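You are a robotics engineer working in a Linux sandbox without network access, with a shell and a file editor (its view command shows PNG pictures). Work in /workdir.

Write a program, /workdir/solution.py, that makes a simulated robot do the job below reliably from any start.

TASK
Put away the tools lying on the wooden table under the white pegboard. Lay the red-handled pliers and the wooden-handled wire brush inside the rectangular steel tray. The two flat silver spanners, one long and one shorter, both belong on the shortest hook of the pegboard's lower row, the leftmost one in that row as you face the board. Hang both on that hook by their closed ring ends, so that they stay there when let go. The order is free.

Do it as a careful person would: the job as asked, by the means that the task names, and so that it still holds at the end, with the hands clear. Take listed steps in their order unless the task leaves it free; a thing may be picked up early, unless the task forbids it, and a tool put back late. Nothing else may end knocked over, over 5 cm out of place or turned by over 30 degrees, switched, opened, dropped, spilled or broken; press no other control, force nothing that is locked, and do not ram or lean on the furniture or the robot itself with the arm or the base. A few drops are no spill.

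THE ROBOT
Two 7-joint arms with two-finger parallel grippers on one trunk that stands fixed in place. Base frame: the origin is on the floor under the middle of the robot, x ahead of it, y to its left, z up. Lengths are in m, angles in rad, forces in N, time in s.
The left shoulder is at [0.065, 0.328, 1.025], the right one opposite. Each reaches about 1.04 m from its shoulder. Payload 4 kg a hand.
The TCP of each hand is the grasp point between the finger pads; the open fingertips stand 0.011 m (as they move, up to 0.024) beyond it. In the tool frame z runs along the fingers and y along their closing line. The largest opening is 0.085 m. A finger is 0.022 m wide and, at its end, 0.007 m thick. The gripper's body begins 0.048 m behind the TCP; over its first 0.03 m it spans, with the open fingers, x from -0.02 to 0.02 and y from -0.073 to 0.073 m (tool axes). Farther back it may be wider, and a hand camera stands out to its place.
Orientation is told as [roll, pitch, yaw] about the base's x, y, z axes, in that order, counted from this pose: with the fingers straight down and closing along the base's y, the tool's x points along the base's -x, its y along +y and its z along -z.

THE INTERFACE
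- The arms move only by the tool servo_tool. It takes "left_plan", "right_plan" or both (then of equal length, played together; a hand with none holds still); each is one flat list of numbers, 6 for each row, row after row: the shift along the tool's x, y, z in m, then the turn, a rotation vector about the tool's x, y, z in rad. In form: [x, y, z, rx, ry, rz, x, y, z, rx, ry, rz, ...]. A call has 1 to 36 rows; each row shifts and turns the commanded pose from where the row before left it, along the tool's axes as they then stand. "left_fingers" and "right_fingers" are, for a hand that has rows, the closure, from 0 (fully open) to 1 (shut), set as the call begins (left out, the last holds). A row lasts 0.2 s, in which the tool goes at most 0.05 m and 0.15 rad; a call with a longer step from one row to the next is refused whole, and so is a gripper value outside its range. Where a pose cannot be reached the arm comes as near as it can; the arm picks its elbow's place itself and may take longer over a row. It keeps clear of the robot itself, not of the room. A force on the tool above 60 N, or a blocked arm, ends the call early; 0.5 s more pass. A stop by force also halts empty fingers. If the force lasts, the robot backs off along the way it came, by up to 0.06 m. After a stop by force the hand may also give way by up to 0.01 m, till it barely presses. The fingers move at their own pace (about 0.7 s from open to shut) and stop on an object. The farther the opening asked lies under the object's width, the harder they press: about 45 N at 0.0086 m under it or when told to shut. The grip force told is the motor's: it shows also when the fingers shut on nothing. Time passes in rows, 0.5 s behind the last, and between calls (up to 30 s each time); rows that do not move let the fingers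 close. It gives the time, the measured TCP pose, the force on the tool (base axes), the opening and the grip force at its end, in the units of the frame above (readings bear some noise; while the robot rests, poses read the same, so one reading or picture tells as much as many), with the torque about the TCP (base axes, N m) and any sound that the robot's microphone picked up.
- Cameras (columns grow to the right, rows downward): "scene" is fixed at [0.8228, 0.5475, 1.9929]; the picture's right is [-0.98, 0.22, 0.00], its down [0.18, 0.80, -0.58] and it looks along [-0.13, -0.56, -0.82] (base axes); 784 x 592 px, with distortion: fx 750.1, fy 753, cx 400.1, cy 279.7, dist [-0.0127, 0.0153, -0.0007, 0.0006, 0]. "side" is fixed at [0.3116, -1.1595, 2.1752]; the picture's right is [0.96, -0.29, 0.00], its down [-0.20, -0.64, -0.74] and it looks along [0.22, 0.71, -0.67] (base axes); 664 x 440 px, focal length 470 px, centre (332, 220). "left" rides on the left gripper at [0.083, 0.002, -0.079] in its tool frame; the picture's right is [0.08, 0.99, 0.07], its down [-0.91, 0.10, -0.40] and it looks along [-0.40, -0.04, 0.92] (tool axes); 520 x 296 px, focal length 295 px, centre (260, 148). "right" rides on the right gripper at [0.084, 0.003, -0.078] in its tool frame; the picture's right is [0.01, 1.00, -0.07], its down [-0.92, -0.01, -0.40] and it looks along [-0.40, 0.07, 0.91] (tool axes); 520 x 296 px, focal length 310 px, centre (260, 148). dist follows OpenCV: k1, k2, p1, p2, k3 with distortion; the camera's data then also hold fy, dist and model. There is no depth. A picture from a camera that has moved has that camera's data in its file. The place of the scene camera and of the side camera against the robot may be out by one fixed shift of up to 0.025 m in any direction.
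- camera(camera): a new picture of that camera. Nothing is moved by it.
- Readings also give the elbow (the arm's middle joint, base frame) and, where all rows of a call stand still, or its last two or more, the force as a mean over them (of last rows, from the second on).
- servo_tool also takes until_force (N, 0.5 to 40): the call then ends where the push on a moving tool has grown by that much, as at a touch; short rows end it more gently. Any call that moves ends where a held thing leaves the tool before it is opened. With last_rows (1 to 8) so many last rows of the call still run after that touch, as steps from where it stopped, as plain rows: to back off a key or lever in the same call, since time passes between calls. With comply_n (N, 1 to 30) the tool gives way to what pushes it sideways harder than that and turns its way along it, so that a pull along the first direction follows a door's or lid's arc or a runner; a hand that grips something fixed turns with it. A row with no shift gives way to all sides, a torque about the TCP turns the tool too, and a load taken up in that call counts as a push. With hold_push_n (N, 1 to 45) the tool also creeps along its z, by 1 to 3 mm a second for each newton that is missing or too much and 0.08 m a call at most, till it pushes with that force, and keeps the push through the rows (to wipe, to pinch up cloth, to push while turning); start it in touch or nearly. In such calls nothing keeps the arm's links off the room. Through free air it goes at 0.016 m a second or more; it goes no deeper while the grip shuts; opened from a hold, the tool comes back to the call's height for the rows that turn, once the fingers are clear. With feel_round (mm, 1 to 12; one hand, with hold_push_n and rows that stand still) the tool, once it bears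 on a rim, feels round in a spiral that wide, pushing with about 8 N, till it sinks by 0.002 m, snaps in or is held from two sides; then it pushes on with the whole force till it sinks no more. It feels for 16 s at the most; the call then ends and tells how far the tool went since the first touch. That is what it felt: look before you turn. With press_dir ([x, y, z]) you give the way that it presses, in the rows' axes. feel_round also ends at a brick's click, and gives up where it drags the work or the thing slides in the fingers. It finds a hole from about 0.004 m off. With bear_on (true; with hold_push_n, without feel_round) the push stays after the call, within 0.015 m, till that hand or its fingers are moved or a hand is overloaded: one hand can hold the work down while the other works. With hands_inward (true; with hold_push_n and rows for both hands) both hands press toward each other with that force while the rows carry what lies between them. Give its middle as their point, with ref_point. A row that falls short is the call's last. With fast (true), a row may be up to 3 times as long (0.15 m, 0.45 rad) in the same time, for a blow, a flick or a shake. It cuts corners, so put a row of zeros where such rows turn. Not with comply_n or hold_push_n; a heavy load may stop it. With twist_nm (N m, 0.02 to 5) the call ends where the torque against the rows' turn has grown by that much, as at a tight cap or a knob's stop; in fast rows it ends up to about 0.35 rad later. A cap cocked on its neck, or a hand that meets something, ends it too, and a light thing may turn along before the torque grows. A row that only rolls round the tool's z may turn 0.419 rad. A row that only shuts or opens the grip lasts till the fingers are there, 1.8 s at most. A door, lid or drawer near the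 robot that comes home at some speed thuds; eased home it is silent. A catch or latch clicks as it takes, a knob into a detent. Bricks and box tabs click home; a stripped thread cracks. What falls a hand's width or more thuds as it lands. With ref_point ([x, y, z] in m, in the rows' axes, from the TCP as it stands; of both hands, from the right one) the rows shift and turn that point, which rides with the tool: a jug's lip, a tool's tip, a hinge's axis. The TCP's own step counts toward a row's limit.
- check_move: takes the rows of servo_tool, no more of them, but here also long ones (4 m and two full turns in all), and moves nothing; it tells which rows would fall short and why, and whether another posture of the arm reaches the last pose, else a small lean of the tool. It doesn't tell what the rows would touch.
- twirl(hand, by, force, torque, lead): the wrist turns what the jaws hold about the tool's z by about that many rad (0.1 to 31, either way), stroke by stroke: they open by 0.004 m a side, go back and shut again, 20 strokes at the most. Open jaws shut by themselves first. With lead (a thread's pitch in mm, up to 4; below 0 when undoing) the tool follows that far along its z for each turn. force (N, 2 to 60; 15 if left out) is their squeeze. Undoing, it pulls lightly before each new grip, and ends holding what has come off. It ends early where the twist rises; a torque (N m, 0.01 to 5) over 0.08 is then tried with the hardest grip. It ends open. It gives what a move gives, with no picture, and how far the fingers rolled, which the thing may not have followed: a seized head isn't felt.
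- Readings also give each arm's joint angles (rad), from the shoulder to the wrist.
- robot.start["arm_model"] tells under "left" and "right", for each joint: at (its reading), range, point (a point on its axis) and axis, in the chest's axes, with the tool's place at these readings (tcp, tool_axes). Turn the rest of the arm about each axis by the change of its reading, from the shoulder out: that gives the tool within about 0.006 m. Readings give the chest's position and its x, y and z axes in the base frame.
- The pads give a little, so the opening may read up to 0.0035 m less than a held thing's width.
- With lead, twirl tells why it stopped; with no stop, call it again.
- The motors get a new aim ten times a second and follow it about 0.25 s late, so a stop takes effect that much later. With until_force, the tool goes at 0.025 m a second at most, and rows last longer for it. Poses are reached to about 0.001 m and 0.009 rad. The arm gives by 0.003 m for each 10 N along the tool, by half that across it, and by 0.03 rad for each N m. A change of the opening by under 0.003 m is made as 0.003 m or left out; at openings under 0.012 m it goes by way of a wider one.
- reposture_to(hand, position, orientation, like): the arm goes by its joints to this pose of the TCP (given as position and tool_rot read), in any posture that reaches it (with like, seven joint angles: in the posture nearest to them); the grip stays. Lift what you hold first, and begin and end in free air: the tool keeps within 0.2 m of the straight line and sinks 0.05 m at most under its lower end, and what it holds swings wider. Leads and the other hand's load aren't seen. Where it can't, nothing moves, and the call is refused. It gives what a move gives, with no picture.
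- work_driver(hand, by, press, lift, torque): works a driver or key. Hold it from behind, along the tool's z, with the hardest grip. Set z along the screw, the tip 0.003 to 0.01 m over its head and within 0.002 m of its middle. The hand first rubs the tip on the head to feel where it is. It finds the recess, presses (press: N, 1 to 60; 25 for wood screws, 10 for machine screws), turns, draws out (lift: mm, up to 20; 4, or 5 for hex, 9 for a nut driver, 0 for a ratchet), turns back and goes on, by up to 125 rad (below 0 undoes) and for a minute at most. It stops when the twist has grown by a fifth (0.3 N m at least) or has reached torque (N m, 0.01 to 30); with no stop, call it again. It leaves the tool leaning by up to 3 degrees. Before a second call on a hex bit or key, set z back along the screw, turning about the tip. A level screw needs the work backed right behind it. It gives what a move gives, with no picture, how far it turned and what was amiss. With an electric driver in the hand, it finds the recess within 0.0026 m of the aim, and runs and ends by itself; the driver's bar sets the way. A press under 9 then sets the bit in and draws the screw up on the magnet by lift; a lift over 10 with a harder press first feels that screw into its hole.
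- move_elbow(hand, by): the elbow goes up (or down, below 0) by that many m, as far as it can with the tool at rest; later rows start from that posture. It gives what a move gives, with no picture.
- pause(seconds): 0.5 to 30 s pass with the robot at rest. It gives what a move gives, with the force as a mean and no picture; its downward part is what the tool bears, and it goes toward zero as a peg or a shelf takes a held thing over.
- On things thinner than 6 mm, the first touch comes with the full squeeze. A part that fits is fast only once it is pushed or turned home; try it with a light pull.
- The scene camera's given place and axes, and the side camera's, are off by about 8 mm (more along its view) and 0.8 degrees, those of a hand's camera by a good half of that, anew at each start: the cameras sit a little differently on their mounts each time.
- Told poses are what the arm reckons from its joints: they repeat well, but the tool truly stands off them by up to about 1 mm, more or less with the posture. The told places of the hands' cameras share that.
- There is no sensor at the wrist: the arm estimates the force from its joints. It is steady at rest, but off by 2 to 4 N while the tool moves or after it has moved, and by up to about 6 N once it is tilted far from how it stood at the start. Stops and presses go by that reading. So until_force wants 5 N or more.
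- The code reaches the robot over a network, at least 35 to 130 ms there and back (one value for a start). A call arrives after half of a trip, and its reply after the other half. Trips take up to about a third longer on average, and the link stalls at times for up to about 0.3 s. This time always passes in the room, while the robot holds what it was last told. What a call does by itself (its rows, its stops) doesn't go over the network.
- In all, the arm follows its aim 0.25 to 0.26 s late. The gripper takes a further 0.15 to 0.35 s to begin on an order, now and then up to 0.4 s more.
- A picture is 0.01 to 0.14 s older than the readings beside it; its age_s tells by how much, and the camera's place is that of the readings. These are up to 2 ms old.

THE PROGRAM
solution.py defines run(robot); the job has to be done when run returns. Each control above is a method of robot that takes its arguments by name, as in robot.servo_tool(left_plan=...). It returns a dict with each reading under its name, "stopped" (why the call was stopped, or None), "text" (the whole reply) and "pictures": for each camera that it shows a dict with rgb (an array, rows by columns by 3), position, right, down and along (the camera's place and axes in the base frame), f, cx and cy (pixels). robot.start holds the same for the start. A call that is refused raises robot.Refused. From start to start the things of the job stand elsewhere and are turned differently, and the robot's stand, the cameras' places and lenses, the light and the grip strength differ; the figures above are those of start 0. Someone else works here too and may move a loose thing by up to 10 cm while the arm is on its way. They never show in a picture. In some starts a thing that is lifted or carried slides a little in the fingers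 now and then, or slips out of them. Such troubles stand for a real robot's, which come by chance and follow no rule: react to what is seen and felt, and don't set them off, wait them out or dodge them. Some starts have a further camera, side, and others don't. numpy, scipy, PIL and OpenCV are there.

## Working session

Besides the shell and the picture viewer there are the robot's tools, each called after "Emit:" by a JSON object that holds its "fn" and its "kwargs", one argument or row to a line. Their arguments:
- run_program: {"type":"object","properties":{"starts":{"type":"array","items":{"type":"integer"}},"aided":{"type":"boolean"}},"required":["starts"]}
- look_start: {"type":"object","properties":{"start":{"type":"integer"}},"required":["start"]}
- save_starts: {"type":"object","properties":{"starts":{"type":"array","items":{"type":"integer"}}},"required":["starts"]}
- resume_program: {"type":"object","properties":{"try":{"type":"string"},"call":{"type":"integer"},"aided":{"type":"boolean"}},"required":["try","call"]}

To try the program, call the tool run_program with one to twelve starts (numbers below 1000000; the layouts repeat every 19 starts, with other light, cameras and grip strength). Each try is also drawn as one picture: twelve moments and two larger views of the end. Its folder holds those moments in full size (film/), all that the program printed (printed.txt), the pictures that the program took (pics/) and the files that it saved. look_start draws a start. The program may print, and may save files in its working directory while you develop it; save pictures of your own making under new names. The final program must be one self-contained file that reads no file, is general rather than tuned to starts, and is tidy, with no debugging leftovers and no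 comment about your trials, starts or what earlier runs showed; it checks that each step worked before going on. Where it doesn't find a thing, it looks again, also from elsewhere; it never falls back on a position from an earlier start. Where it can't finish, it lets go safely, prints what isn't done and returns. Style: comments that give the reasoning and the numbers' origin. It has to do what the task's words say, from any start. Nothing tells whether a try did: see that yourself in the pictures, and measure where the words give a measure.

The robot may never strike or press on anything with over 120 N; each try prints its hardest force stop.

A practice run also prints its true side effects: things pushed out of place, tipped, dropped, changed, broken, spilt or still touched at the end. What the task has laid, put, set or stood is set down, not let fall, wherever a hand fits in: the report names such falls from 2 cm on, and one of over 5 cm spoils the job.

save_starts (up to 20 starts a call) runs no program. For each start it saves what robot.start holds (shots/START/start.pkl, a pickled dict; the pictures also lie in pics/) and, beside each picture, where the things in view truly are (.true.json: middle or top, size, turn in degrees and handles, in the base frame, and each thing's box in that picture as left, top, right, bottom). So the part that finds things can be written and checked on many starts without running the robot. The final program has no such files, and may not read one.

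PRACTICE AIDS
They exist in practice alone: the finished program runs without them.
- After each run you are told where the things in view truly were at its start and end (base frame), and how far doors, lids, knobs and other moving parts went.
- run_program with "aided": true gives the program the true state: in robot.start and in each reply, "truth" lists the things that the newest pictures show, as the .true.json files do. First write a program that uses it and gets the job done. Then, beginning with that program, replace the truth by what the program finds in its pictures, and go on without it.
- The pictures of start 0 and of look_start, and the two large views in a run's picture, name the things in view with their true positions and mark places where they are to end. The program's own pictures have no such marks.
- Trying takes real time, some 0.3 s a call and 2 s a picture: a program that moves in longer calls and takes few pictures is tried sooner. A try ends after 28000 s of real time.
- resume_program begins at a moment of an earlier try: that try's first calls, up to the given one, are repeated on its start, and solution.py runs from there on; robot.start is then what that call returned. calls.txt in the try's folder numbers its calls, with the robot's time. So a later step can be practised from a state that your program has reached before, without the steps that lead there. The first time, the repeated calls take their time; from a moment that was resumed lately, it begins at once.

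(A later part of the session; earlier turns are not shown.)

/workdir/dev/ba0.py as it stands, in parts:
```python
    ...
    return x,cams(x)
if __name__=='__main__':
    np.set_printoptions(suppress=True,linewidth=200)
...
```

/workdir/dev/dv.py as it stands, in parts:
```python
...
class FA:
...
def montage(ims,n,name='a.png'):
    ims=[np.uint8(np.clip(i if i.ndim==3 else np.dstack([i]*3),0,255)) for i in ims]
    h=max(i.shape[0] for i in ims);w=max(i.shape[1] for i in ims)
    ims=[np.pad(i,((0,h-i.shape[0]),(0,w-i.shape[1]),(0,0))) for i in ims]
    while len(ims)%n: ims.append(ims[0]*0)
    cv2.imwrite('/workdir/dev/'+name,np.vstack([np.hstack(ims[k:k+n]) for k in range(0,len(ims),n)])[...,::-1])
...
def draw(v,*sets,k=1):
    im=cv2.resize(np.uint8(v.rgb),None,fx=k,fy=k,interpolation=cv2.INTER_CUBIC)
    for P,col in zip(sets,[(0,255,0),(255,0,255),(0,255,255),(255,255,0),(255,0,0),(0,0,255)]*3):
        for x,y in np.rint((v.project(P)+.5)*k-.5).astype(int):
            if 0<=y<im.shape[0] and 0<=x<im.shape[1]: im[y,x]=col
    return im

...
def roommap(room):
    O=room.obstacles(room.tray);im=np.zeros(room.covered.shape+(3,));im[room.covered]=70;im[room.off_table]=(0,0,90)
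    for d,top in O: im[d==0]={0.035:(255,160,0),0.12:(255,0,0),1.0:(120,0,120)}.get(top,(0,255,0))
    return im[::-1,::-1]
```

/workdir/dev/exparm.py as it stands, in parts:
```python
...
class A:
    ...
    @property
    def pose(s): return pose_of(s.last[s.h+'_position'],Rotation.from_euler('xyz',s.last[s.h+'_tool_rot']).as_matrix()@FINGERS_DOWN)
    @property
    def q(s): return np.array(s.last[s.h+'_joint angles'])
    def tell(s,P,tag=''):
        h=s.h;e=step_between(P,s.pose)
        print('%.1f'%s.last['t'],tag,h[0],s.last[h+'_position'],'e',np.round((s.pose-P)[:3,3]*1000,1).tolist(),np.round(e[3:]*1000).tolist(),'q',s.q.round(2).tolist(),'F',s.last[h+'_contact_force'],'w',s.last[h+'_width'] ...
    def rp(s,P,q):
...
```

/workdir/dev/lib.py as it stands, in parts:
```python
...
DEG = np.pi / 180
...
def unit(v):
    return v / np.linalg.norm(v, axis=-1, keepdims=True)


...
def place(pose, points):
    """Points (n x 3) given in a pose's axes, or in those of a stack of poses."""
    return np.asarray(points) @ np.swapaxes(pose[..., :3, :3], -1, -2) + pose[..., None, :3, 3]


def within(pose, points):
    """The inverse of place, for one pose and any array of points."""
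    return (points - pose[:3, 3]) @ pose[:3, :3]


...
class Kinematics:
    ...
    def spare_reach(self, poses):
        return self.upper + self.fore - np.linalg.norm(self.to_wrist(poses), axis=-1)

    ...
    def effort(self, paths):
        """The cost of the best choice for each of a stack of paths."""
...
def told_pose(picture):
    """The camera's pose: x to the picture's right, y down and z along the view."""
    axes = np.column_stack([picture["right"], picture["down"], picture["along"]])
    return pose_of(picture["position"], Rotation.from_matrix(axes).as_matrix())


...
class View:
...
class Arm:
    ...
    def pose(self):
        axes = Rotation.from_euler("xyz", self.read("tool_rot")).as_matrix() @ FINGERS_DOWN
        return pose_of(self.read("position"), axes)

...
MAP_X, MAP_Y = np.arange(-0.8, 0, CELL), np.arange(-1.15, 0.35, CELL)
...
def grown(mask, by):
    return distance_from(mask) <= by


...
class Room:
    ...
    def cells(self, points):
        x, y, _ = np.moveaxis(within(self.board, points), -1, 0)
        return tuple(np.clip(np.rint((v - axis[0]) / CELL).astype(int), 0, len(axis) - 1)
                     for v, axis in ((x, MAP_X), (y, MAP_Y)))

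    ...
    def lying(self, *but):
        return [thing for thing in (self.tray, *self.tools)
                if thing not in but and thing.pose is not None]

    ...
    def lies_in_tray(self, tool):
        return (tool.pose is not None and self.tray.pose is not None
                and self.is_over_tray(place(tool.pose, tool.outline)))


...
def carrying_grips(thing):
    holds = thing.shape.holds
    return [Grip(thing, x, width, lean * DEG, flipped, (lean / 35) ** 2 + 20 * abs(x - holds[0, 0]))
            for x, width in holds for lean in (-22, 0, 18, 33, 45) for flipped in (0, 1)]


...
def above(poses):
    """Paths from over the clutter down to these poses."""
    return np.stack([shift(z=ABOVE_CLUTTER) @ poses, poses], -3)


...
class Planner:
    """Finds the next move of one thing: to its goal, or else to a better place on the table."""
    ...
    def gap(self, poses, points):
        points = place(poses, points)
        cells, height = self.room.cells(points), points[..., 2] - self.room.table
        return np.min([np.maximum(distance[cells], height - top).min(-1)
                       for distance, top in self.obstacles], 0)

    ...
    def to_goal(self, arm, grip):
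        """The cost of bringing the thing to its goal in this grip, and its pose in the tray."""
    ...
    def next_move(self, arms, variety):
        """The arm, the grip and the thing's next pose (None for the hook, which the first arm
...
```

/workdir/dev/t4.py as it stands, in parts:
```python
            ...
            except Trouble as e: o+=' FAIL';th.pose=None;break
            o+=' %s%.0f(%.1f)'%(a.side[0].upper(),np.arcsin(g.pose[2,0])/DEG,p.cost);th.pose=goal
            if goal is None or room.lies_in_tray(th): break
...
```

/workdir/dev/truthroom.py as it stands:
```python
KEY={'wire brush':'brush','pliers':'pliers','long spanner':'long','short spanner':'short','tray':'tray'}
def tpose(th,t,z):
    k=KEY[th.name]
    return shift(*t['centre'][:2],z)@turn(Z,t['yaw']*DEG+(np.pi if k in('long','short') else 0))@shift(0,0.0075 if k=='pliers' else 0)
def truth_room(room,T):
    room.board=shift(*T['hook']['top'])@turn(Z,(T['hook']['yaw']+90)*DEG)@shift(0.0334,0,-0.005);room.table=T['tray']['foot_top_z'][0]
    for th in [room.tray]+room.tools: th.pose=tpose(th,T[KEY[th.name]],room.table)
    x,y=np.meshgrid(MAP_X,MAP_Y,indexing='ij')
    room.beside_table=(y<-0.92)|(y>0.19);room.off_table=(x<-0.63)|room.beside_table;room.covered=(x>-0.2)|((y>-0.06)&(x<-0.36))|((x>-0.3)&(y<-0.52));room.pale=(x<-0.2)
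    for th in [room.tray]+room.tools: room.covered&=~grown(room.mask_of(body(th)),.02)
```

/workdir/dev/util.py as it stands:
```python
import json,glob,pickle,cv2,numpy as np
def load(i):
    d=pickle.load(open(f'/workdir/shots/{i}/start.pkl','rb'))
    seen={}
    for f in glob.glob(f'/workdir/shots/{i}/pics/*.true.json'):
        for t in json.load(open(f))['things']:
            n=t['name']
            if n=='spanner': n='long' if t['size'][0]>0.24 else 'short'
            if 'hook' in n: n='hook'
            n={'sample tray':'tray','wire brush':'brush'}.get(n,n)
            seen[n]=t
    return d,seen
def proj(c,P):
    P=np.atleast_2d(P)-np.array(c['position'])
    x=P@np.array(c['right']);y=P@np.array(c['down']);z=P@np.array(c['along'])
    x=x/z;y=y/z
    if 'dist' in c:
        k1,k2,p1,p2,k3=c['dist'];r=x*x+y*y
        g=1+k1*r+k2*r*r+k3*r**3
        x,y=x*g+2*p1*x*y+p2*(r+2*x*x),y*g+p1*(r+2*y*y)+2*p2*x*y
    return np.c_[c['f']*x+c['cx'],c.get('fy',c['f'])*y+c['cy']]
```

Emit:
{"fn": "run_program", "kwargs": {
  "starts": [0,2]
}}

```text
start 0: the program ran to its end; ended at 739 s after 366 calls; force stops 0; side effects: none; picture: runs/025_start0/film.png
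truly, at the start (base frame, m): pliers middle [0.437, -0.12, 0.769], turned 107.0 degrees; sample tray middle [0.558, -0.471, 0.783], turned 99.0 degrees; wire brush middle [0.699, 0.032, 0.781], turned -120.0 degrees; spanner middle [0.513, 0.017, 0.767], turned 108.0 degrees; bottom left pegboard hook top [1.025, 0.258, 1.423], turned -91.0 degrees; spanner middle [0.707, -0.185, 0.765], turned 23.0 degrees; intake form middle [0.582, 0.281, 0.761], its own corners [[0.473, 0.351, 0.761], [0.48, 0.203, 0.761], [0.69, 0.212, 0.761], [0.683, 0.36, 0.761]], 100% lying open
truly, at the end (base frame, m): pliers middle [0.518, -0.515, 0.772], turned -66.0 degrees; sample tray middle [0.558, -0.471, 0.783], turned 99.0 degrees; wire brush middle [0.603, -0.468, 0.785], turned 113.0 degrees; spanner middle [1.033, 0.267, 1.297], turned -165.0 degrees; bottom left pegboard hook top [1.025, 0.258, 1.423], turned -91.0 degrees; spanner middle [1.016, 0.247, 1.321], turned -168.0 degrees
board 182 left cal 483 0.02 hook 0.28 0.09 0.11 0.37 [1.024 0.257 1.423] cal 516 0.02 table 0.760 t0.65 w0.63 p0.60 s0.57 l0.53 
wire brush 0.87 R18(1) 0.92/2 0.47/20 Trying again: the wire brush is no longer where it was.

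wire brush 0.89 R0(1) 0.90/2 0.91/1 z1.9 w29.5 0.73/2 STOP@255 d pose is now the measured one Trying again: the wire brush slipped from the fingers.

wire brush wide 0.86 R0(1) 0.89/2 0.91/2 z-0.3 w29.9 0.71/4 tray 0.46/1 dz2 
pliers 0.73 R0(1) 0.73/2 0.67/3 z-0.9 w49.3 0.54/4 tray 0.50/2 dz4 
long spanner 0.76 L46(3) 0.82/3 0.87/0 z-0.2 w22.3 0.87/4 STOP@411 d pose is now the measured one Trying again: the long spanner slipped from the fingers.

long spanner wide 0.76 L46(3) 0.83/4 0.87/0 z-0.5 w22.3 0.87/4 STOP@450 d pose is now the measured one Trying again: the long spanner slipped from the fingers.

long spanner wide 0.75 L46(3) 0.83/3 0.87/0 z-0.2 w22.3 0.86/3 ring 0.57 [0 1 0] ring 0.49 [0 0 0] bear 6 True -7 hung 0.38 
short spanner 0.74 R0(8) 0.58/1 0.57/6 z-0.1 w18.0 0.61/13 Trying again: the short spanner is no longer where it was.

short spanner 0.74 R0(8) 0.54/2 0.57/5 z0.1 w18.0 0.60/2 dz-0 
short spanner 0.64 L50(1) 0.87/3 0.87/0 z-0.4 w17.6 0.82/2 ring 0.55 [-4  1 -1] ring 0.45 [ 0 -1  0] bear 6 True -2 hung 0.35 0.34 hung 0.35 0.37 All four tools are put away.

start 2: the program ran to its end; ended at 683 s after 332 calls; force stops 0; side effects: none; picture: runs/025_start2/film.png
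truly, at the start (base frame, m): pliers middle [0.495, 0.306, 0.759], turned -34.0 degrees; sample tray middle [0.896, 0.041, 0.774], turned -88.0 degrees; wire brush middle [0.808, 0.286, 0.772], turned -124.0 degrees; spanner middle [0.432, 0.499, 0.757], turned -119.0 degrees; bottom left pegboard hook top [0.646, 0.905, 1.414], turned -43.0 degrees; spanner middle [0.649, 0.393, 0.756], turned -53.0 degrees
truly, at the end (base frame, m): pliers middle [0.914, 0.096, 0.763], turned 123.0 degrees; sample tray middle [0.896, 0.041, 0.774], turned -88.0 degrees; wire brush middle [0.845, 0.037, 0.776], turned 109.0 degrees; spanner middle [0.65, 0.924, 1.287], turned -112.0 degrees; bottom left pegboard hook top [0.646, 0.905, 1.414], turned -43.0 degrees; spanner middle [0.657, 0.899, 1.311], turned -116.0 degrees
board 150 left cal 581 0.03 hook 0.29 0.09 0.08 0.33 [0.646 0.906 1.414] cal 1177 0.02 table 0.751 p0.77 w0.57 l0.54 s0.52 t0.50 
wire brush 0.76 L45(7) 0.77/2 0.65/1 z0.8 w30.0 0.70/5 STOP@212 d pose is now the measured one Trying again: the wire brush slipped from the fingers.

wire brush wide 0.76 L45(7) 0.77/3 0.66/1 z-0.1 w30.0 0.70/3 tray 0.36/2 put back Trying again: the tray is no longer where it was.

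wire brush wide wide 0.81 L33(7) 0.79/2 0.72/2 z0.2 w19.9 0.78/4 tray 0.40/3 dz2 
pliers 0.88 L33(47) 0.87/1 0.91/1 z-0.4 w48.4 0.90/0 tray 0.39/2 dz5 
long spanner 0.65 L42(7) 0.81/3 0.82/0 z-0.1 w22.4 0.81/1 ring 0.47 [-5  1  7] ring 0.42 [ 0 -1  0] Trying again: the long spanner slipped from the fingers.

long spanner wide all The long spanner isn't to be seen on the table.

short spanner 0.65 L0(7) 0.66/2 0.64/1 z0.1 w17.9 0.69/3 dz0 
short spanner 0.70 L50(1) 0.78/2 0.77/0 z0.1 w17.6 0.69/2 ring 0.51 [-4  0  0] ring 0.42 [ 1  0 -1] bear 6 True -6 hung 0.21 0.33 hung 0.28 hung 0.24 0.35 All four tools are put away.
```

View /workdir/runs/025_start2/film.png

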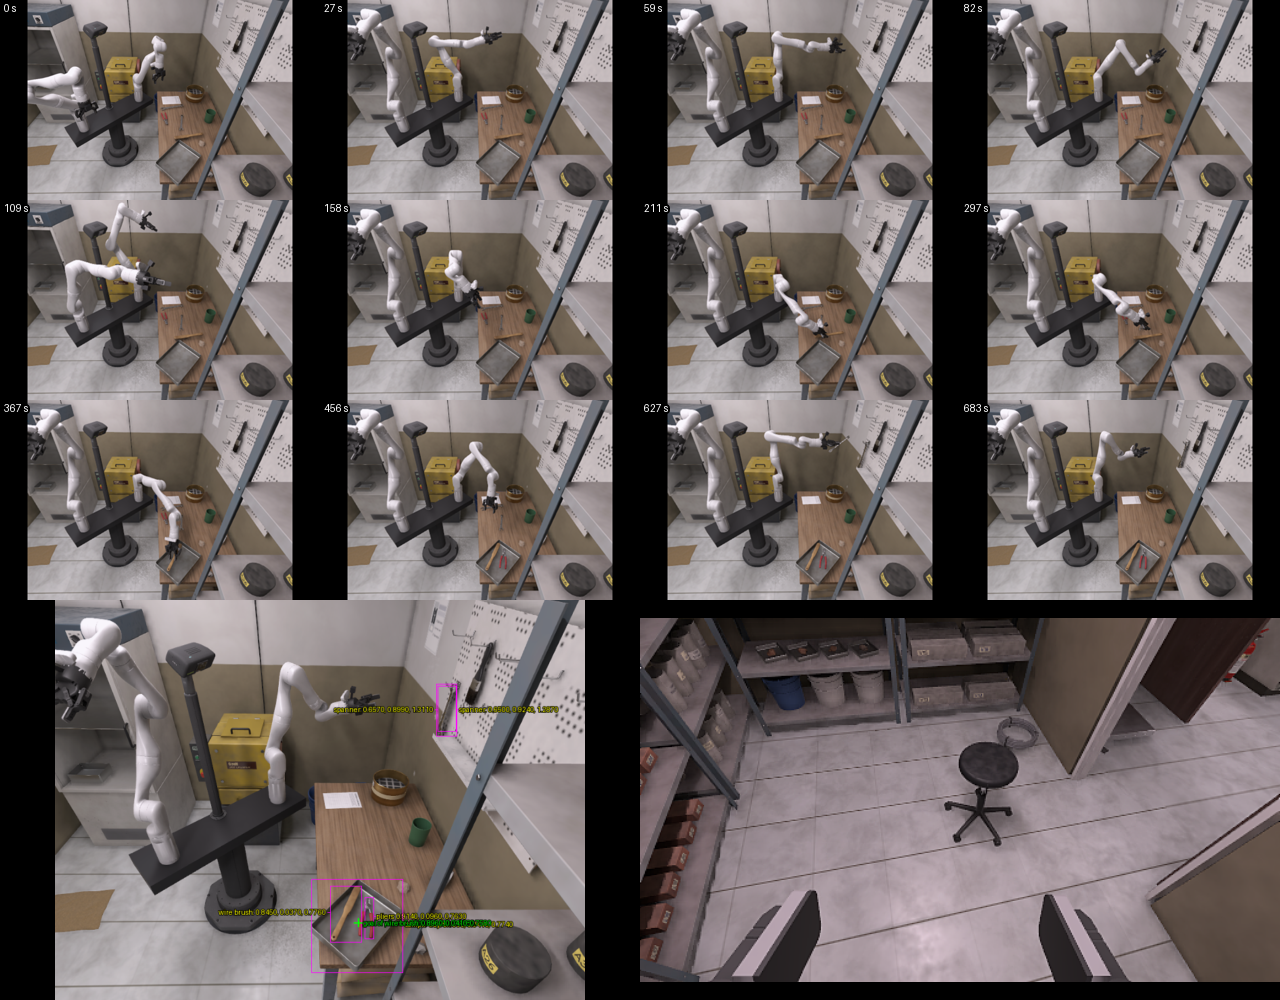

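```bash
cd /workdir/dev; cat > jv.py <<'E'
from dv import *
def jobs(*pats):
    for pat in pats:
        for f in sorted(glob.glob(f'/workdir/runs/{pat}/job.pkl')): yield f.split('/')[-2],pickle.load(open(f,'rb'))
def job(pat): return next(jobs(pat))[1]
def JV(c,way=True):
    a=FA();a.mount_error=c['E'];a.pose=c['tool'];a.width=c['width'];a.white=c['white'];return View(c,a,*(c['way'] if way else()))
def JR(st):
    st=st.get('state',st);r=Room();r.board=st['board'];r.table=st['table'];r.by={t.name:t for t in [r.tray]+r.tools}
    for n,(p,s,k) in st['things'].items(): t=r.by[n];t.pose,t.scale,t.shape=p,s,t.shapes[k];r.by[KEY[n]]=t
    r.hung=[r.by[n] for n in st['hung']];r.laid=[r.by[n] for n in st['laid']]
    r.covered,r.pale,r.off_table,r.beside_table=np.unpackbits(st['maps']).reshape(4,*r.covered.shape)>0
    return r
def JA(J,room):
    class R: pass
    r=R();r.start=dict(J['start']);r.start['pictures']={}
    for h in('left','right'):
        c=[c for c in J['views'] if c['cam']==h][-1];r.start['pictures'][h]=c
    arms=[]
    for h in('left','right'):
        a=Arm(r,h,room);c=r.start['pictures'][h];a.mount=np.linalg.inv(c['tool'])@told_pose(c);a.mount_error=c['E'];arms.append(a)
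    return sorted(arms,key=lambda a:np.linalg.norm(a.kin.shoulder-room.board[:3,3]))
def shown(J,i,k=1):
    c=J['views'][i];v=JV(c);nxt=J['views'][i+1]['state'] if i+1<len(J['views']) else J['end']
    r=JR(nxt);im=draw(v,*[place(t.pose,t.outline) for t in r.lying()],k=k) if r.board is not None else np.uint8(v.rgb)
    cv2.putText(im,'%d t%.0f %s'%(i,c['t'],c['tag'][5:45]),(3,13),0,.45,(255,255,0),1);return im
def moves(J,t0,t1):
    for k,m in enumerate(J['moves'],1):
        if 'refused' in m: print(k,m['call'],m['tag'],m['refused'][:150]);continue
        if t0<=m['t']<=t1 and m['call']!='camera':
            h=m['side'];print(k,m['t'],m['call'][:5],h[0],m['tag'][:34],np.round(m[h+'_position'],3).tolist(),'F',m[h+'_contact_force'],'w',m[h+'_width'],np.round(m[h+'_joint angles'],1).tolist(),(m['stopped'] or '')[:70],m.get('heard') or '')
if __name__=='__main__':
    J=job(sys.argv[1]);t0,t1=map(float,sys.argv[2:4]);w=sys.argv[4] if len(sys.argv)>4 else 'mv'
    if 'm' in w: moves(J,t0,t1)
    if 'v' in w:
        ims=[shown(J,i) for i,c in enumerate(J['views']) if t0<=c['t']<=t1][:12]
        if ims: montage(ims,min(3,len(ims)))
E
cat > t21.py <<'E'
from jv import *
J=job('025_start2');ims=[]
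for i,c in enumerate(J['views']):
    if 'lay' in c['tag'] or 'inspect' in c['tag'] or 'ring' in c['tag']: ims.append(shown(J,i));print(i,c['t'],c['tag'],end=';')
montage(ims[:5]+ims[7:],3)
E
python t21.py
```

```text
27 273.4 look lay;35 360.3 look lay;41 422.5 look lay;47 494.1 look see_ring hang;48 497.5 look see_ring hang;63 630.8 look see_ring hang;64 633.3 look see_ring hang;65 654.5 look inspect_hook;66 657.5 look inspect_hook;68 682.2 look inspect_hook;
```

View /workdir/dev/a.png

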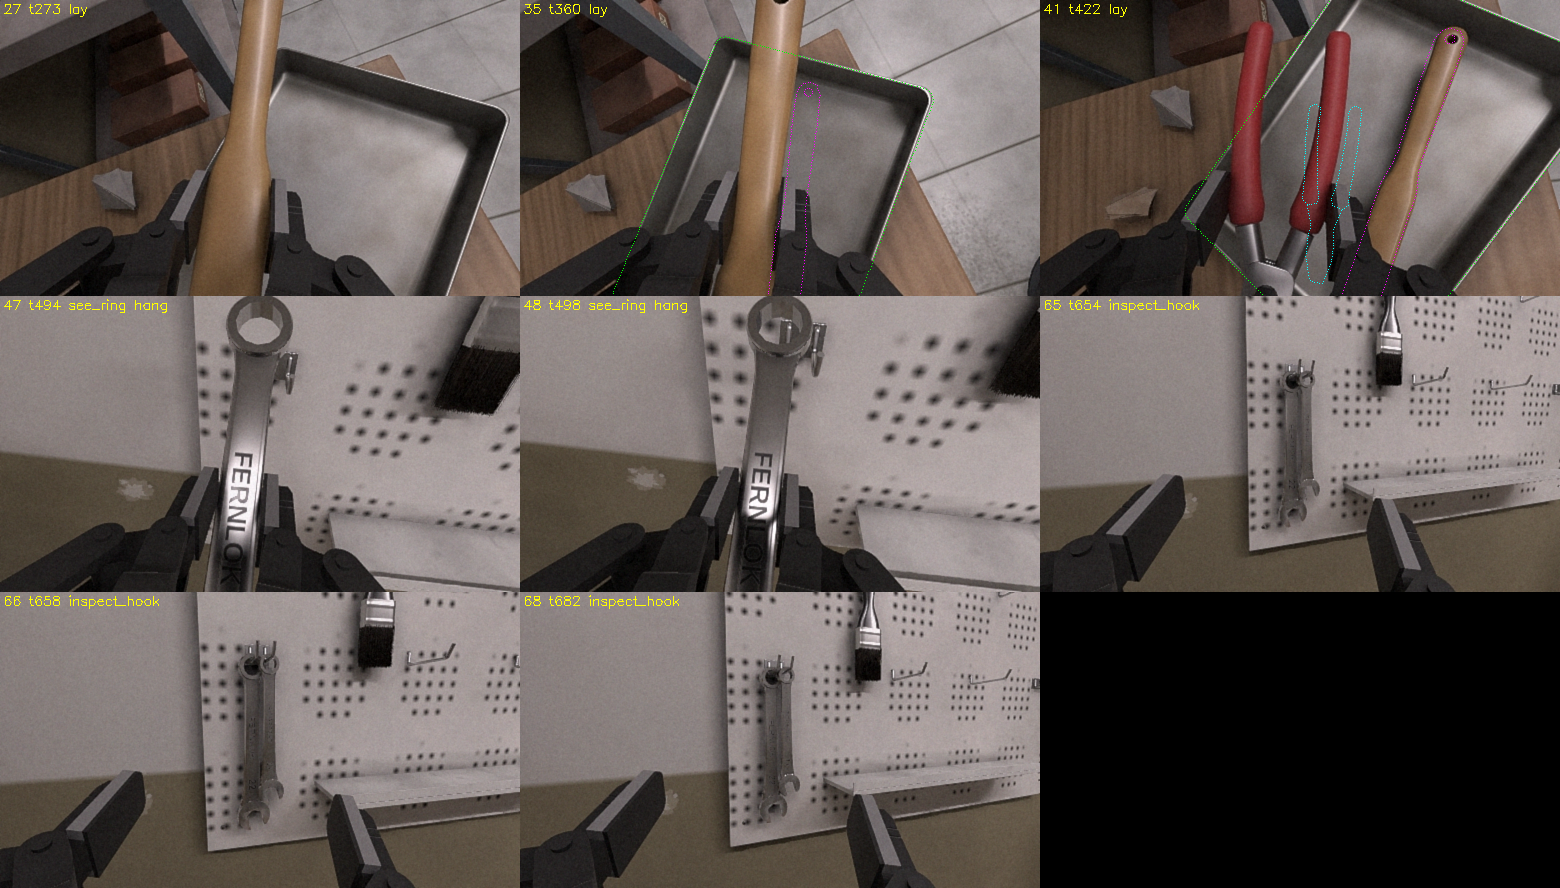

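```bash
cd /workdir/dev; python jv.py 025_start2 465 512 m; python jv.py 025_start0 395 452 m | cut -c1-210; ls -la --time-style=full-iso ../runs/025_start0 ../runs/025_start2 | head -30
```

```text
../runs/025_start0:
total 42440
drwxr-xr-x  4 agent agent     4096 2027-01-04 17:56:55.799212550 +0000 .
drwxr-xr-x 47 agent agent     4096 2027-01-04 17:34:53.447156776 +0000 ..
-rw-r--r--  1 agent agent     8040 1970-01-01 00:00:00.000000000 +0000 calls.txt
drwxr-xr-x  2 agent agent     4096 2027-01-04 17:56:55.767212549 +0000 film
-rw-r--r--  1 agent agent  1557198 1970-01-01 00:00:00.000000000 +0000 film.png
-rw-r--r--  1 agent agent 41782854 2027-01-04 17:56:31.615211530 +0000 job.pkl
drwxr-xr-x  2 agent agent     4096 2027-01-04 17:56:31.336405231 +0000 pics
-rw-r--r--  1 agent agent     1318 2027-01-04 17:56:31.599211530 +0000 printed.txt
-rw-r--r--  1 agent agent    84037 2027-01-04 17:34:53.456006955 +0000 solution.py

../runs/025_start2:
total 39520
drwxr-xr-x  4 agent agent     4096 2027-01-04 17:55:55.167209993 +0000 .
drwxr-xr-x 47 agent agent     4096 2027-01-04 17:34:53.447156776 +0000 ..
-rw-r--r--  1 agent agent     7285 1970-01-01 00:00:00.000000000 +0000 calls.txt
drwxr-xr-x  2 agent agent     4096 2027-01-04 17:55:55.139209992 +0000 film
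-rw-r--r--  1 agent agent  1390925 1970-01-01 00:00:00.000000000 +0000 film.png
-rw-r--r--  1 agent agent 38958384 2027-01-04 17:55:13.347208229 +0000 job.pkl
drwxr-xr-x  2 agent agent     4096 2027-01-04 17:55:13.077933246 +0000 pics
-rw-r--r--  1 agent agent     1041 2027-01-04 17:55:13.331208228 +0000 printed.txt
-rw-r--r--  1 agent agent    84037 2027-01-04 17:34:51.707759734 +0000 solution.pyTraceback (most recent call last):
  File "/workdir/dev/jv.py", line 34, in <module>
    if 'm' in w: moves(J,t0,t1)
                 ~~~~~^^^^^^^^^
  File "/workdir/dev/jv.py", line 30, in moves
    if t0<=m['t']<=t1 and m['call']!='camera':
           ~^^^^^
KeyError: 't'
Traceback (most recent call last):
  File "/workdir/dev/jv.py", line 34, in <module>
    if 'm' in w: moves(J,t0,t1)
                 ~~~~~^^^^^^^^^
  File "/workdir/dev/jv.py", line 30, in moves
    if t0<=m['t']<=t1 and m['call']!='camera':
           ~^^^^^
KeyError: 't'
```

```bash
cd /workdir/dev; sed -i "s/if t0<=m\['t'\]<=t1 and m\['call'\]!='camera':/if m['call']!='camera' and t0<=m['t']<=t1:/" jv.py; python jv.py 025_start2 465 512 m | cut -c1-220; python jv.py 025_start0 400 412 m | cut -c1-210; df -h /workdir | tail -1; du -sh ../runs
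```

```text
225 466.1 servo l move swing travel pick_up [0.436, 0.506, 0.92] F [1.9, 0.0, 1.3] w 0.0851 [1.0, 0.6, 1.4, 2.4, -0.6, 0.1, -0.3]  
226 470.3 repos l reposture swing travel pick_up [0.436, 0.505, 0.92] F [2.4, 0.8, 0.3] w 0.0851 [0.0, 0.3, 0.0, 2.3, -1.7, -0.6, 0.8]  
227 471.5 servo l move travel pick_up [0.436, 0.506, 0.875] F [2.4, 1.3, 2.2] w 0.0851 [0.0, 0.4, 0.0, 2.4, -1.4, -0.6, 0.5]  
229 475.4 servo l move pick_up [0.435, 0.506, 0.802] F [2.2, 2.0, 0.8] w 0.0412 [-0.0, 0.7, -0.0, 2.4, -1.1, -0.8, 0.0]  
231 477.2 servo l move feel_down pick_up [0.436, 0.506, 0.785] F [1.0, 1.6, 1.6] w 0.0412 [-0.0, 0.8, -0.0, 2.4, -1.0, -0.8, -0.1]  
232 479.4 servo l move feel_down pick_up [0.436, 0.505, 0.776] F [0.9, -0.3, 2.1] w 0.0412 [-0.0, 0.8, -0.0, 2.4, -1.0, -0.8, -0.1] stopped in row 8 (left hand): the force on the tool changed by as much 
233 480.3 servo l move pick_up [0.435, 0.506, 0.775] F [1.1, -0.4, 1.9] w 0.0412 [-0.0, 0.8, -0.0, 2.4, -1.0, -0.8, -0.1]  
234 482.1 servo l move pick_up [0.435, 0.506, 0.777] F [1.7, -1.2, 4.1] w 0.0224 [-0.0, 0.8, -0.0, 2.4, -1.0, -0.8, -0.1]  
236 483.9 servo l move pick_up [0.434, 0.506, 0.796] F [0.9, -0.4, -2.0] w 0.0224 [-0.0, 0.7, -0.0, 2.4, -1.0, -0.8, -0.0]  
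237 485.6 servo l move withdraw carry hang [0.434, 0.506, 0.927] F [1.2, 1.8, -2.0] w 0.0224 [0.1, 0.3, 0.1, 2.4, -1.7, -0.6, 0.8]  
238 488.4 servo l move swing travel carry hang [0.526, 0.599, 1.174] F [1.7, 2.2, -1.6] w 0.0224 [-0.1, -0.0, 0.2, 2.0, -1.9, -0.5, 1.5]  
239 490.8 servo l move swing travel carry hang [0.451, 0.722, 1.414] F [4.0, 1.5, -2.1] w 0.0224 [-0.0, -0.2, 0.6, 1.7, -2.2, -0.3, 2.3]  
240 494.1 servo l move travel carry hang [0.529, 0.803, 1.414] F [1.9, 2.2, -2.2] w 0.0224 [1.4, -0.2, 2.0, 1.4, -2.3, -0.2, 2.4]  
242 497.5 servo l move hang [0.55, 0.827, 1.395] F [2.3, 2.2, -1.1] w 0.0224 [1.6, -0.3, 2.1, 1.3, -2.2, -0.4, 2.5]  
244 503.3 servo l move thread hang [0.579, 0.857, 1.337] F [2.7, 1.5, 1.1] w 0.0 [1.5, -0.7, 1.7, 1.6, -0.5, -0.7, 1.2] stopped in row 18 (left hand): the held thing left the tool; the comma 
245 504.8 servo l move [0.579, 0.857, 1.337] F [2.8, 1.8, 1.3] w 0.0409 [1.5, -0.7, 1.7, 1.6, -0.5, -0.7, 1.2]  
246 506.3 servo l move withdraw [0.511, 0.785, 1.337] F [3.1, 1.0, 0.0] w 0.0409 [1.2, -0.6, 1.5, 1.9, -0.5, -0.8, 1.1]  
247 507.8 servo l move [0.511, 0.785, 1.337] F [3.0, 1.1, 0.1] w 0.0848 [1.2, -0.6, 1.5, 1.9, -0.5, -0.8, 1.1]  
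248 510.8 servo l move swing travel find [0.548, 0.656, 1.424] F [2.6, 2.7, 0.6] w 0.0848 [-0.3, -0.1, 0.4, 1.6, -0.6, 0.2, 0.9]  
191 400.5 servo l move pick_up [0.515, 0.01, 0.811] F [-0.1, 0.3, -1.6] w 0.0407 [0.1, 0.8, -0.2, 2.0, 1.4, -0.5, -0.4]  
193 402.1 servo l move feel_down pick_up [0.516, 0.01, 0.794] F [-0.4, -0.1, -2.0] w 0.0407 [0.1, 0.8, -0.2, 2.0, 1.3, -0.5, -0.3]  
194 404.6 servo l move feel_down pick_up [0.516, 0.01, 0.784] F [0.8, 0.6, -0.8] w 0.0407 [0.1, 0.9, -0.2, 2.0, 1.3, -0.5, -0.3] stopped in row 10 (left hand): the force on the tool changed by as muc 
195 405.3 servo l move pick_up [0.516, 0.01, 0.784] F [0.7, 0.6, -1.3] w 0.0407 [0.1, 0.9, -0.2, 2.0, 1.3, -0.5, -0.3]  
196 407.3 servo l move pick_up [0.516, 0.009, 0.786] F [1.2, 1.0, 0.3] w 0.0223 [0.1, 0.9, -0.2, 2.0, 1.3, -0.5, -0.3]  
198 409.0 servo l move pick_up [0.516, 0.009, 0.805] F [0.5, 0.3, -6.1] w 0.0223 [0.1, 0.8, -0.2, 2.0, 1.3, -0.5, -0.4]  
199 410.7 servo l move withdraw carry hang [0.516, 0.01, 0.936] F [0.8, -0.5, -2.9] w 0.0 [0.1, 0.5, -0.2, 1.9, 1.9, -0.6, -1.1] stopped in row 5 (left hand): the held thing left the tool; the comman thud
/dev/vda        252G  2.6G   79G   4% /
876M	../runs
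```

```bash
cd /workdir/dev; cat > t22.py <<'E'
from dv import *
from util import load
class R: pass
ims=[]
for i in map(int,sys.argv[1:]):
    r=R();r.start,T=load(i);T2=load(i+19)[1]
    for k in T2:
        if k not in T: T[k]=T2[k]
    room=Room();truth_room(room,T);room.beside_table=~grown(~room.off_table,.04);room.beside_table[MAP_X<-.63]=False
    arms=sorted([Arm(r,h,room) for h in ('left','right')],key=lambda a:np.linalg.norm(a.kin.shoulder-room.board[:3,3]));out=[];t=time.time()
    im=np.zeros((330,400,3),np.uint8)
    def dots(P,col,r=1):
        for x,y,_ in within(room.tray.pose,P): cv2.circle(im,(int(200+x*1e3),int(165-y*1e3)),r,col,-1)
    dots(place(room.tray.pose,room.tray.outline),(255,255,255))
    for a in arms: dots([room.tray.pose[:3,3]+.15*unit(a.kin.shoulder-room.tray.pose[:3,3])],(0,0,255) if a.side=='left' else (0,255,0),5)
    for th,col in zip(room.tools[:2],((255,160,0),(255,0,0))):
        o=th.name[:2]
        for k in range(3):
            p=Planner(room,th)
            try: a,g,goal=p.next_move(arms,0)
            except Trouble as e: o+=' FAIL';th.pose=None;break
            o+=' %s%.0f(%.1f)'%(a.side[0].upper(),np.arcsin(g.pose[2,0])/DEG,p.cost);th.pose=goal
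            if room.lies_in_tray(th):
                o+=' tilt%.0f hand%.0f thing%.0f eff%.1f spare%.0f'%(np.arccos(min(1,goal[2,2]))/DEG,p.gap(goal[None],g.corners)[0]*1e3,p.gap(goal[None],th.outline)[0]*1e3,a.kin.effort(above((goal@g.pose)[None]))[0],a.kin.spare_reach(goal@g.pose)*1e3)
                dots(place(goal,th.outline),col);C=place(goal,g.corners);dots(C[C[:,2]<room.table+.05],(0,255,255),2);room.laid.append(th);break
        out.append(o)
    cv2.putText(im,str(i),(3,15),0,.6,(255,255,0));ims.append(im)
    print(i,[round(np.linalg.norm((a.kin.shoulder-room.tray.pose[:3,3])[:2]),2).item() for a in arms],' | '.join(out),'%.0fs'%(time.time()-t))
montage(ims,4)
E
python t22.py 1 2 4 7 9 10 13 15
```

```text
1 [1.11, 0.87] wi L-22(14.1) R33(7.1) tilt16 hand7 thing7 eff0.1 spare48 | pl R45(19.8) tilt0 hand2 thing8 eff0.2 spare32 2s
2 [0.88, 0.91] wi L45(7.3) tilt16 hand20 thing21 eff0.3 spare27 | pl L33(6.9) tilt16 hand6 thing18 eff0.1 spare41 1s
4 [1.04, 0.79] wi L18(8.8) R-22(2.1) tilt0 hand10 thing17 eff0.5 spare42 | pl R33(1.9) tilt0 hand12 thing25 eff0.3 spare34 2s
7 [1.02, 0.57] wi R18(1.3) tilt0 hand12 thing18 eff0.2 spare250 | pl R18(1.0) tilt0 hand14 thing25 eff0.1 spare204 1s
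9 [0.91, 0.63] wi R33(2.4) tilt0 hand10 thing18 eff0.2 spare137 | pl R18(0.9) tilt0 hand15 thing23 eff0.1 spare80 1s
10 [1.05, 0.87] wi L18(10.6) R45(3.6) tilt0 hand10 thing18 eff0.2 spare35 | pl R45(3.8) tilt0 hand6 thing25 eff0.1 spare37 2s
13 [0.95, 0.56] wi R18(1.3) tilt0 hand12 thing18 eff0.2 spare239 | pl R18(16.8) tilt0 hand14 thing25 eff0.2 spare161 1s
15 [1.01, 0.91] wi L45(9.0) tilt16 hand18 thing16 eff0.3 spare29 | pl R45(12.0) tilt0 hand4 thing11 eff0.1 spare33 1s
```

View /workdir/dev/a.png

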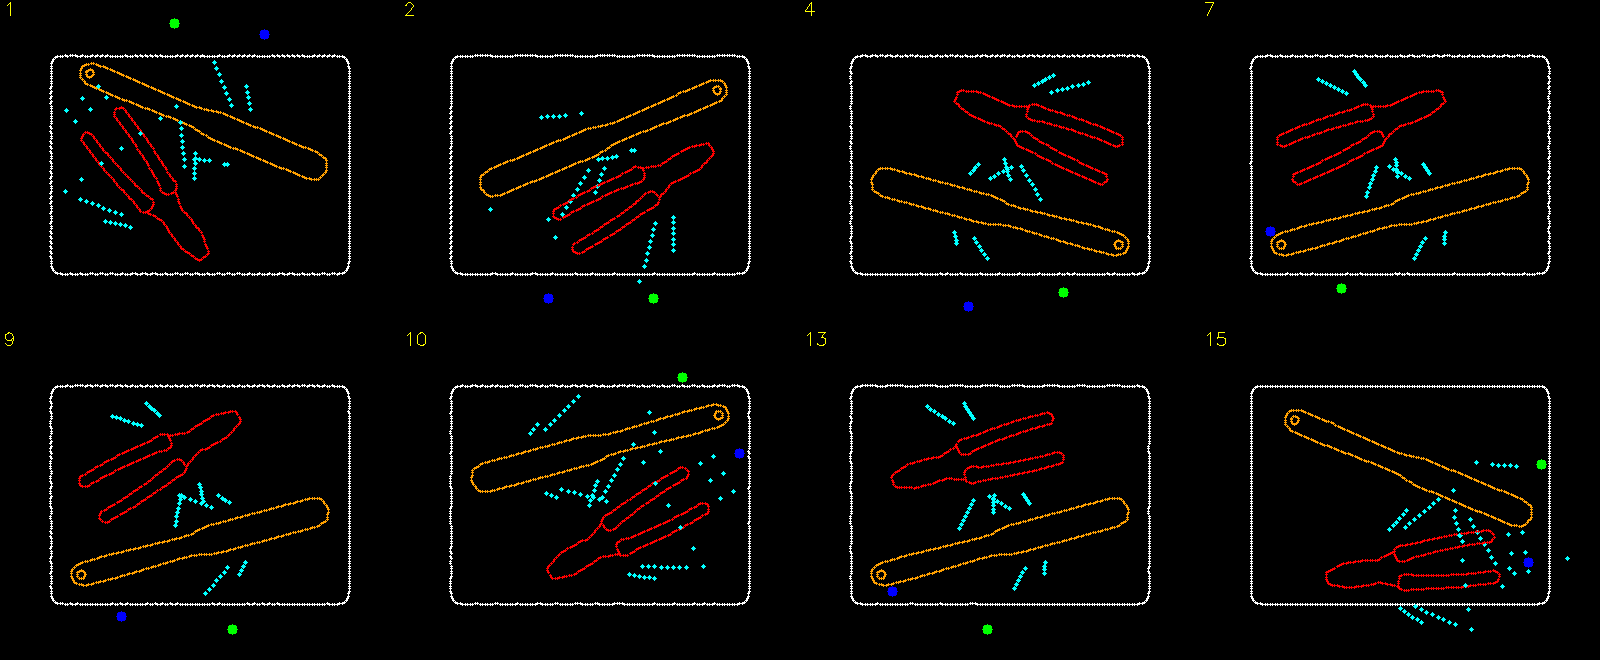

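```bash
cd /workdir/dev; cat > t23.py <<'E'
from jv import *
# replay the plans of a run: python t23.py run [t0 t1]
J=job(sys.argv[1]);t0,t1=map(float,sys.argv[2:4]) if len(sys.argv)>2 else (0,1e9);ims=[];Vs=J['views']
for i,c in enumerate(Vs):
    if 'pick_up' in c['tag'] and 'pick_up' not in Vs[i-1]['tag'] and t0<c['t']<t1:
        room=JR(c);arms=JA(J,room);th=min(room.lying(room.tray),key=lambda t:np.linalg.norm((t.pose-c['tool'])[:2,3]))
        p=Planner(room,th);a,g,goal=p.next_move(arms,0);im=roommap(room)[::-1,::-1].copy()
        o='%.0f %s %s%.0f(%.1f) here: hand%.0f eff%.1f'%(c['t'],th.name,a.side[0],np.arcsin(g.pose[2,0])/DEG,p.cost,p.gap(th.pose[None],g.corners)[0]*1e3,a.kin.effort(above((th.pose@g.pose)[None]))[0])
        im[room.cells(place(th.pose,g.corners))]=255
        if goal is not None:
            o+=' goal: tilt%.0f hand%.0f thing%.0f eff%.1f spare%.0f'%(np.arccos(min(1,goal[2,2]))/DEG,p.gap(goal[None],g.corners)[0]*1e3,p.gap(goal[None],th.outline)[0]*1e3,a.kin.effort(above((goal@g.pose)[None]))[0],a.kin.spare_reach(goal@g.pose)*1e3)
            im[room.cells(place(goal,th.outline))]=(0,255,255);im[room.cells(place(goal,g.corners))]=255
        print(o);ims.append(im[::-1,::-1])
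montage(ims[:9],3)
E
python t23.py 025_start2
```

```text
197 wire brush l45(7.2) here: hand13 eff0.2 goal: tilt16 hand21 thing20 eff0.2 spare30
243 wire brush l45(7.2) here: hand13 eff0.2 goal: tilt16 hand21 thing21 eff0.2 spare30
333 wire brush l33(7.5) here: hand24 eff0.1 goal: tilt16 hand9 thing14 eff0.2 spare37
395 pliers l33(47.3) here: hand70 eff0.6 goal: tilt16 hand0 thing15 eff0.1 spare38
472 long spanner l42(6.7) here: hand90 eff2.4
557 short spanner l0(6.8) here: hand163 eff0.2 goal: tilt0 hand91 thing113 eff0.1 spare92
607 short spanner l50(0.6) here: hand158 eff0.1
```

View /workdir/dev/a.png

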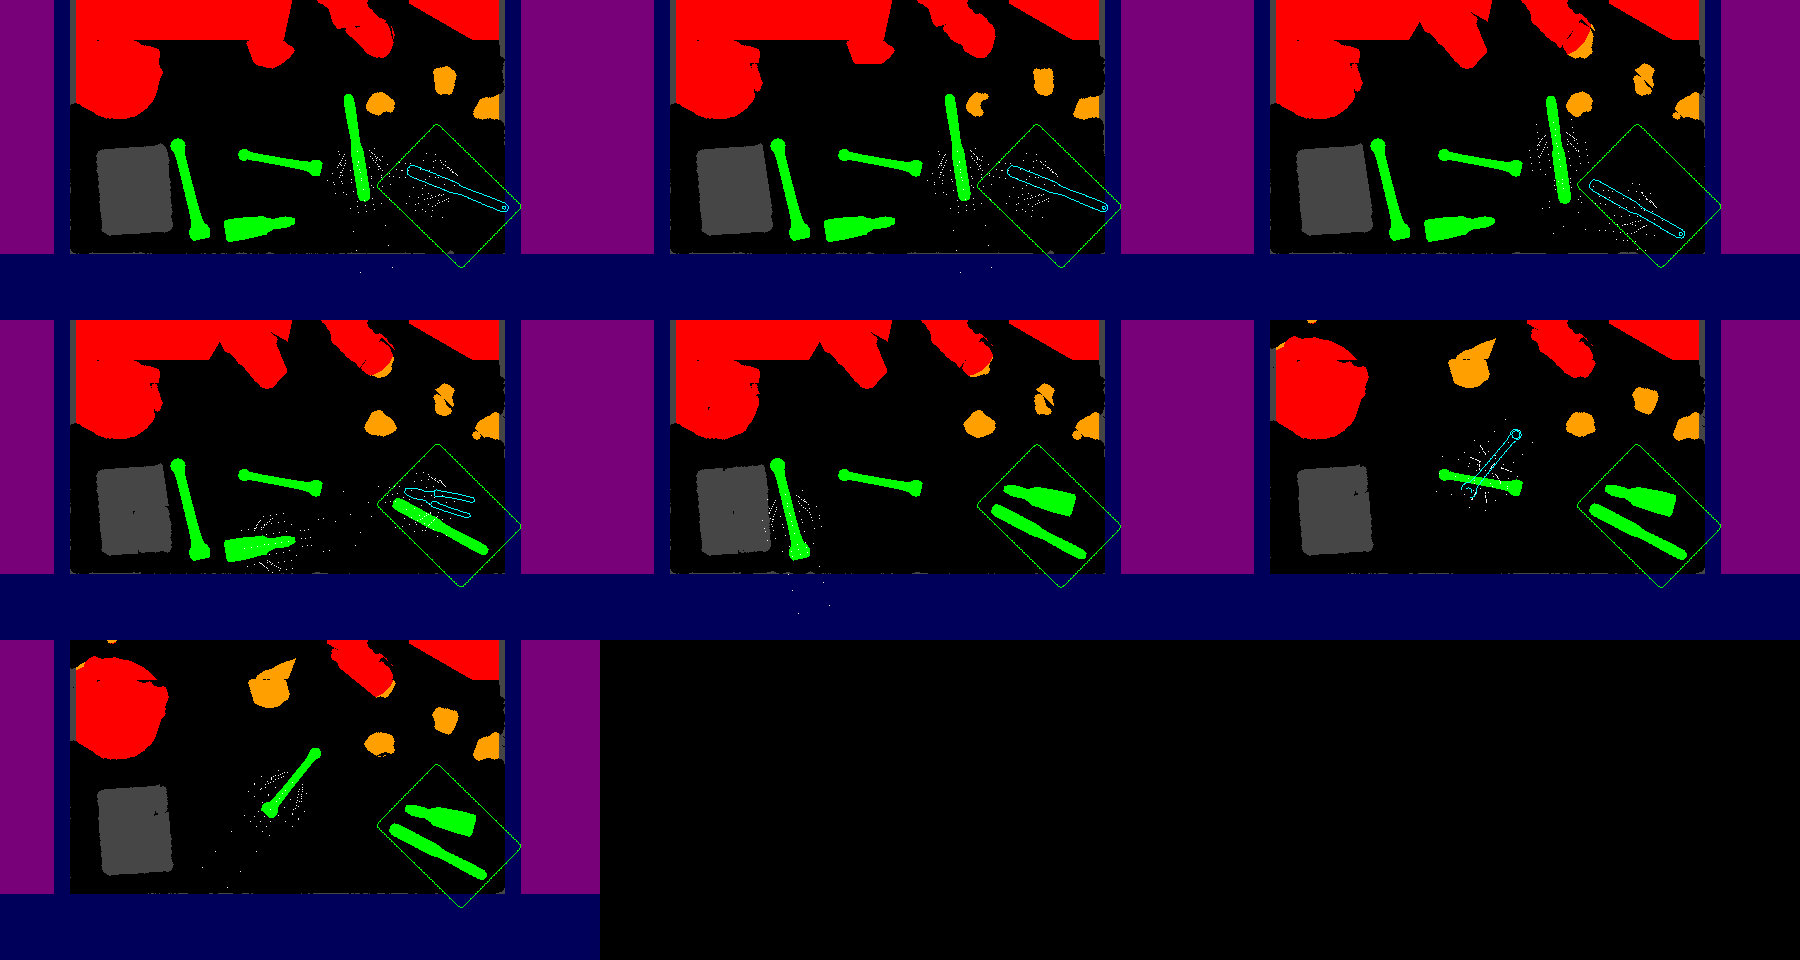

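```bash
cd /workdir/dev; cat > t24.py <<'E'
from dv import *
from util import load
class R: pass
rng=np.random.default_rng(1)
for i in (1,2,4,10,15,12,14,16,18):
    r=R();r.start,T=load(i);T2=load(i+19)[1]
    for k in T2:
        if k not in T: T[k]=T2[k]
    res=[]
    for order in((0,1),(1,0)):
      for side in (1,-1):
        room=Room();truth_room(room,T);room.beside_table=~grown(~room.off_table,.04);room.beside_table[MAP_X<-.63]=False
        arms=[Arm(r,h,room) for h in ('left','right')];out=[]
        near=min(arms,key=lambda a:np.linalg.norm(a.kin.shoulder-room.tray.pose[:3,3]));sg=-np.sign(within(room.tray.pose,near.kin.shoulder)[1])*side
        for n,k in enumerate(order):
            th=room.tools[k];p=Planner(room,th)
            if n==0:
                P,c=p.in_tray;m=within(room.tray.pose,P[:,:3,3])[:,1]*sg>0;p.in_tray=P[m],c[m]
            try: c,goal=min(((c+g.cost,goal) for a in arms for g in carrying_grips(th) for c,goal in [p.to_goal(a,g)]),key=lambda e:e[0])
            except Trouble: c=np.inf
            th.pose=goal;out.append('%4.1f'%c)
        res.append('%s-%s '%('bp'[order[0]],'far' if side>0 else 'near')+'+'.join(out))
    print(i,' | '.join(res))
E
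python t24.py
```

```text
1 b-far  9.9+ 7.4 | b-near  6.9+18.8 | p-far  6.3+ 4.3 | p-near  6.8+ 4.6
2 b-far  6.6+ 5.3 | b-near  7.2+ 8.5 | p-far  5.8+ 2.4 | p-near  6.3+ 2.4
4 b-far  2.4+ 1.1 | b-near  1.9+ 1.6 | p-far  2.5+ 1.9 | p-near  3.3+ 1.7
10 b-far  4.0+ 2.5 | b-near  3.4+ 3.6 | p-far  3.3+ 2.2 | p-near  5.6+ 2.4
15 b-far  2.2+ 4.0 | b-near  2.1+ 3.5 | p-far  2.6+ 2.2 | p-near  2.9+ 2.2
12 b-far  1.3+ 1.6 | b-near  1.3+ 3.1 | p-far  2.5+ 1.7 | p-near  2.4+ 1.0
14 b-far  0.6+ 0.8 | b-near  0.6+ 0.7 | p-far  2.1+ 0.8 | p-near  2.2+ 0.5
16 b-far  1.4+ 1.6 | b-near  1.6+ 2.4 | p-far  2.2+ 0.9 | p-near  2.9+ 1.6
18 b-far  0.5+ 0.7 | b-near  0.5+ 0.6 | p-far  2.1+ 0.4 | p-near  2.1+ 0.4
```

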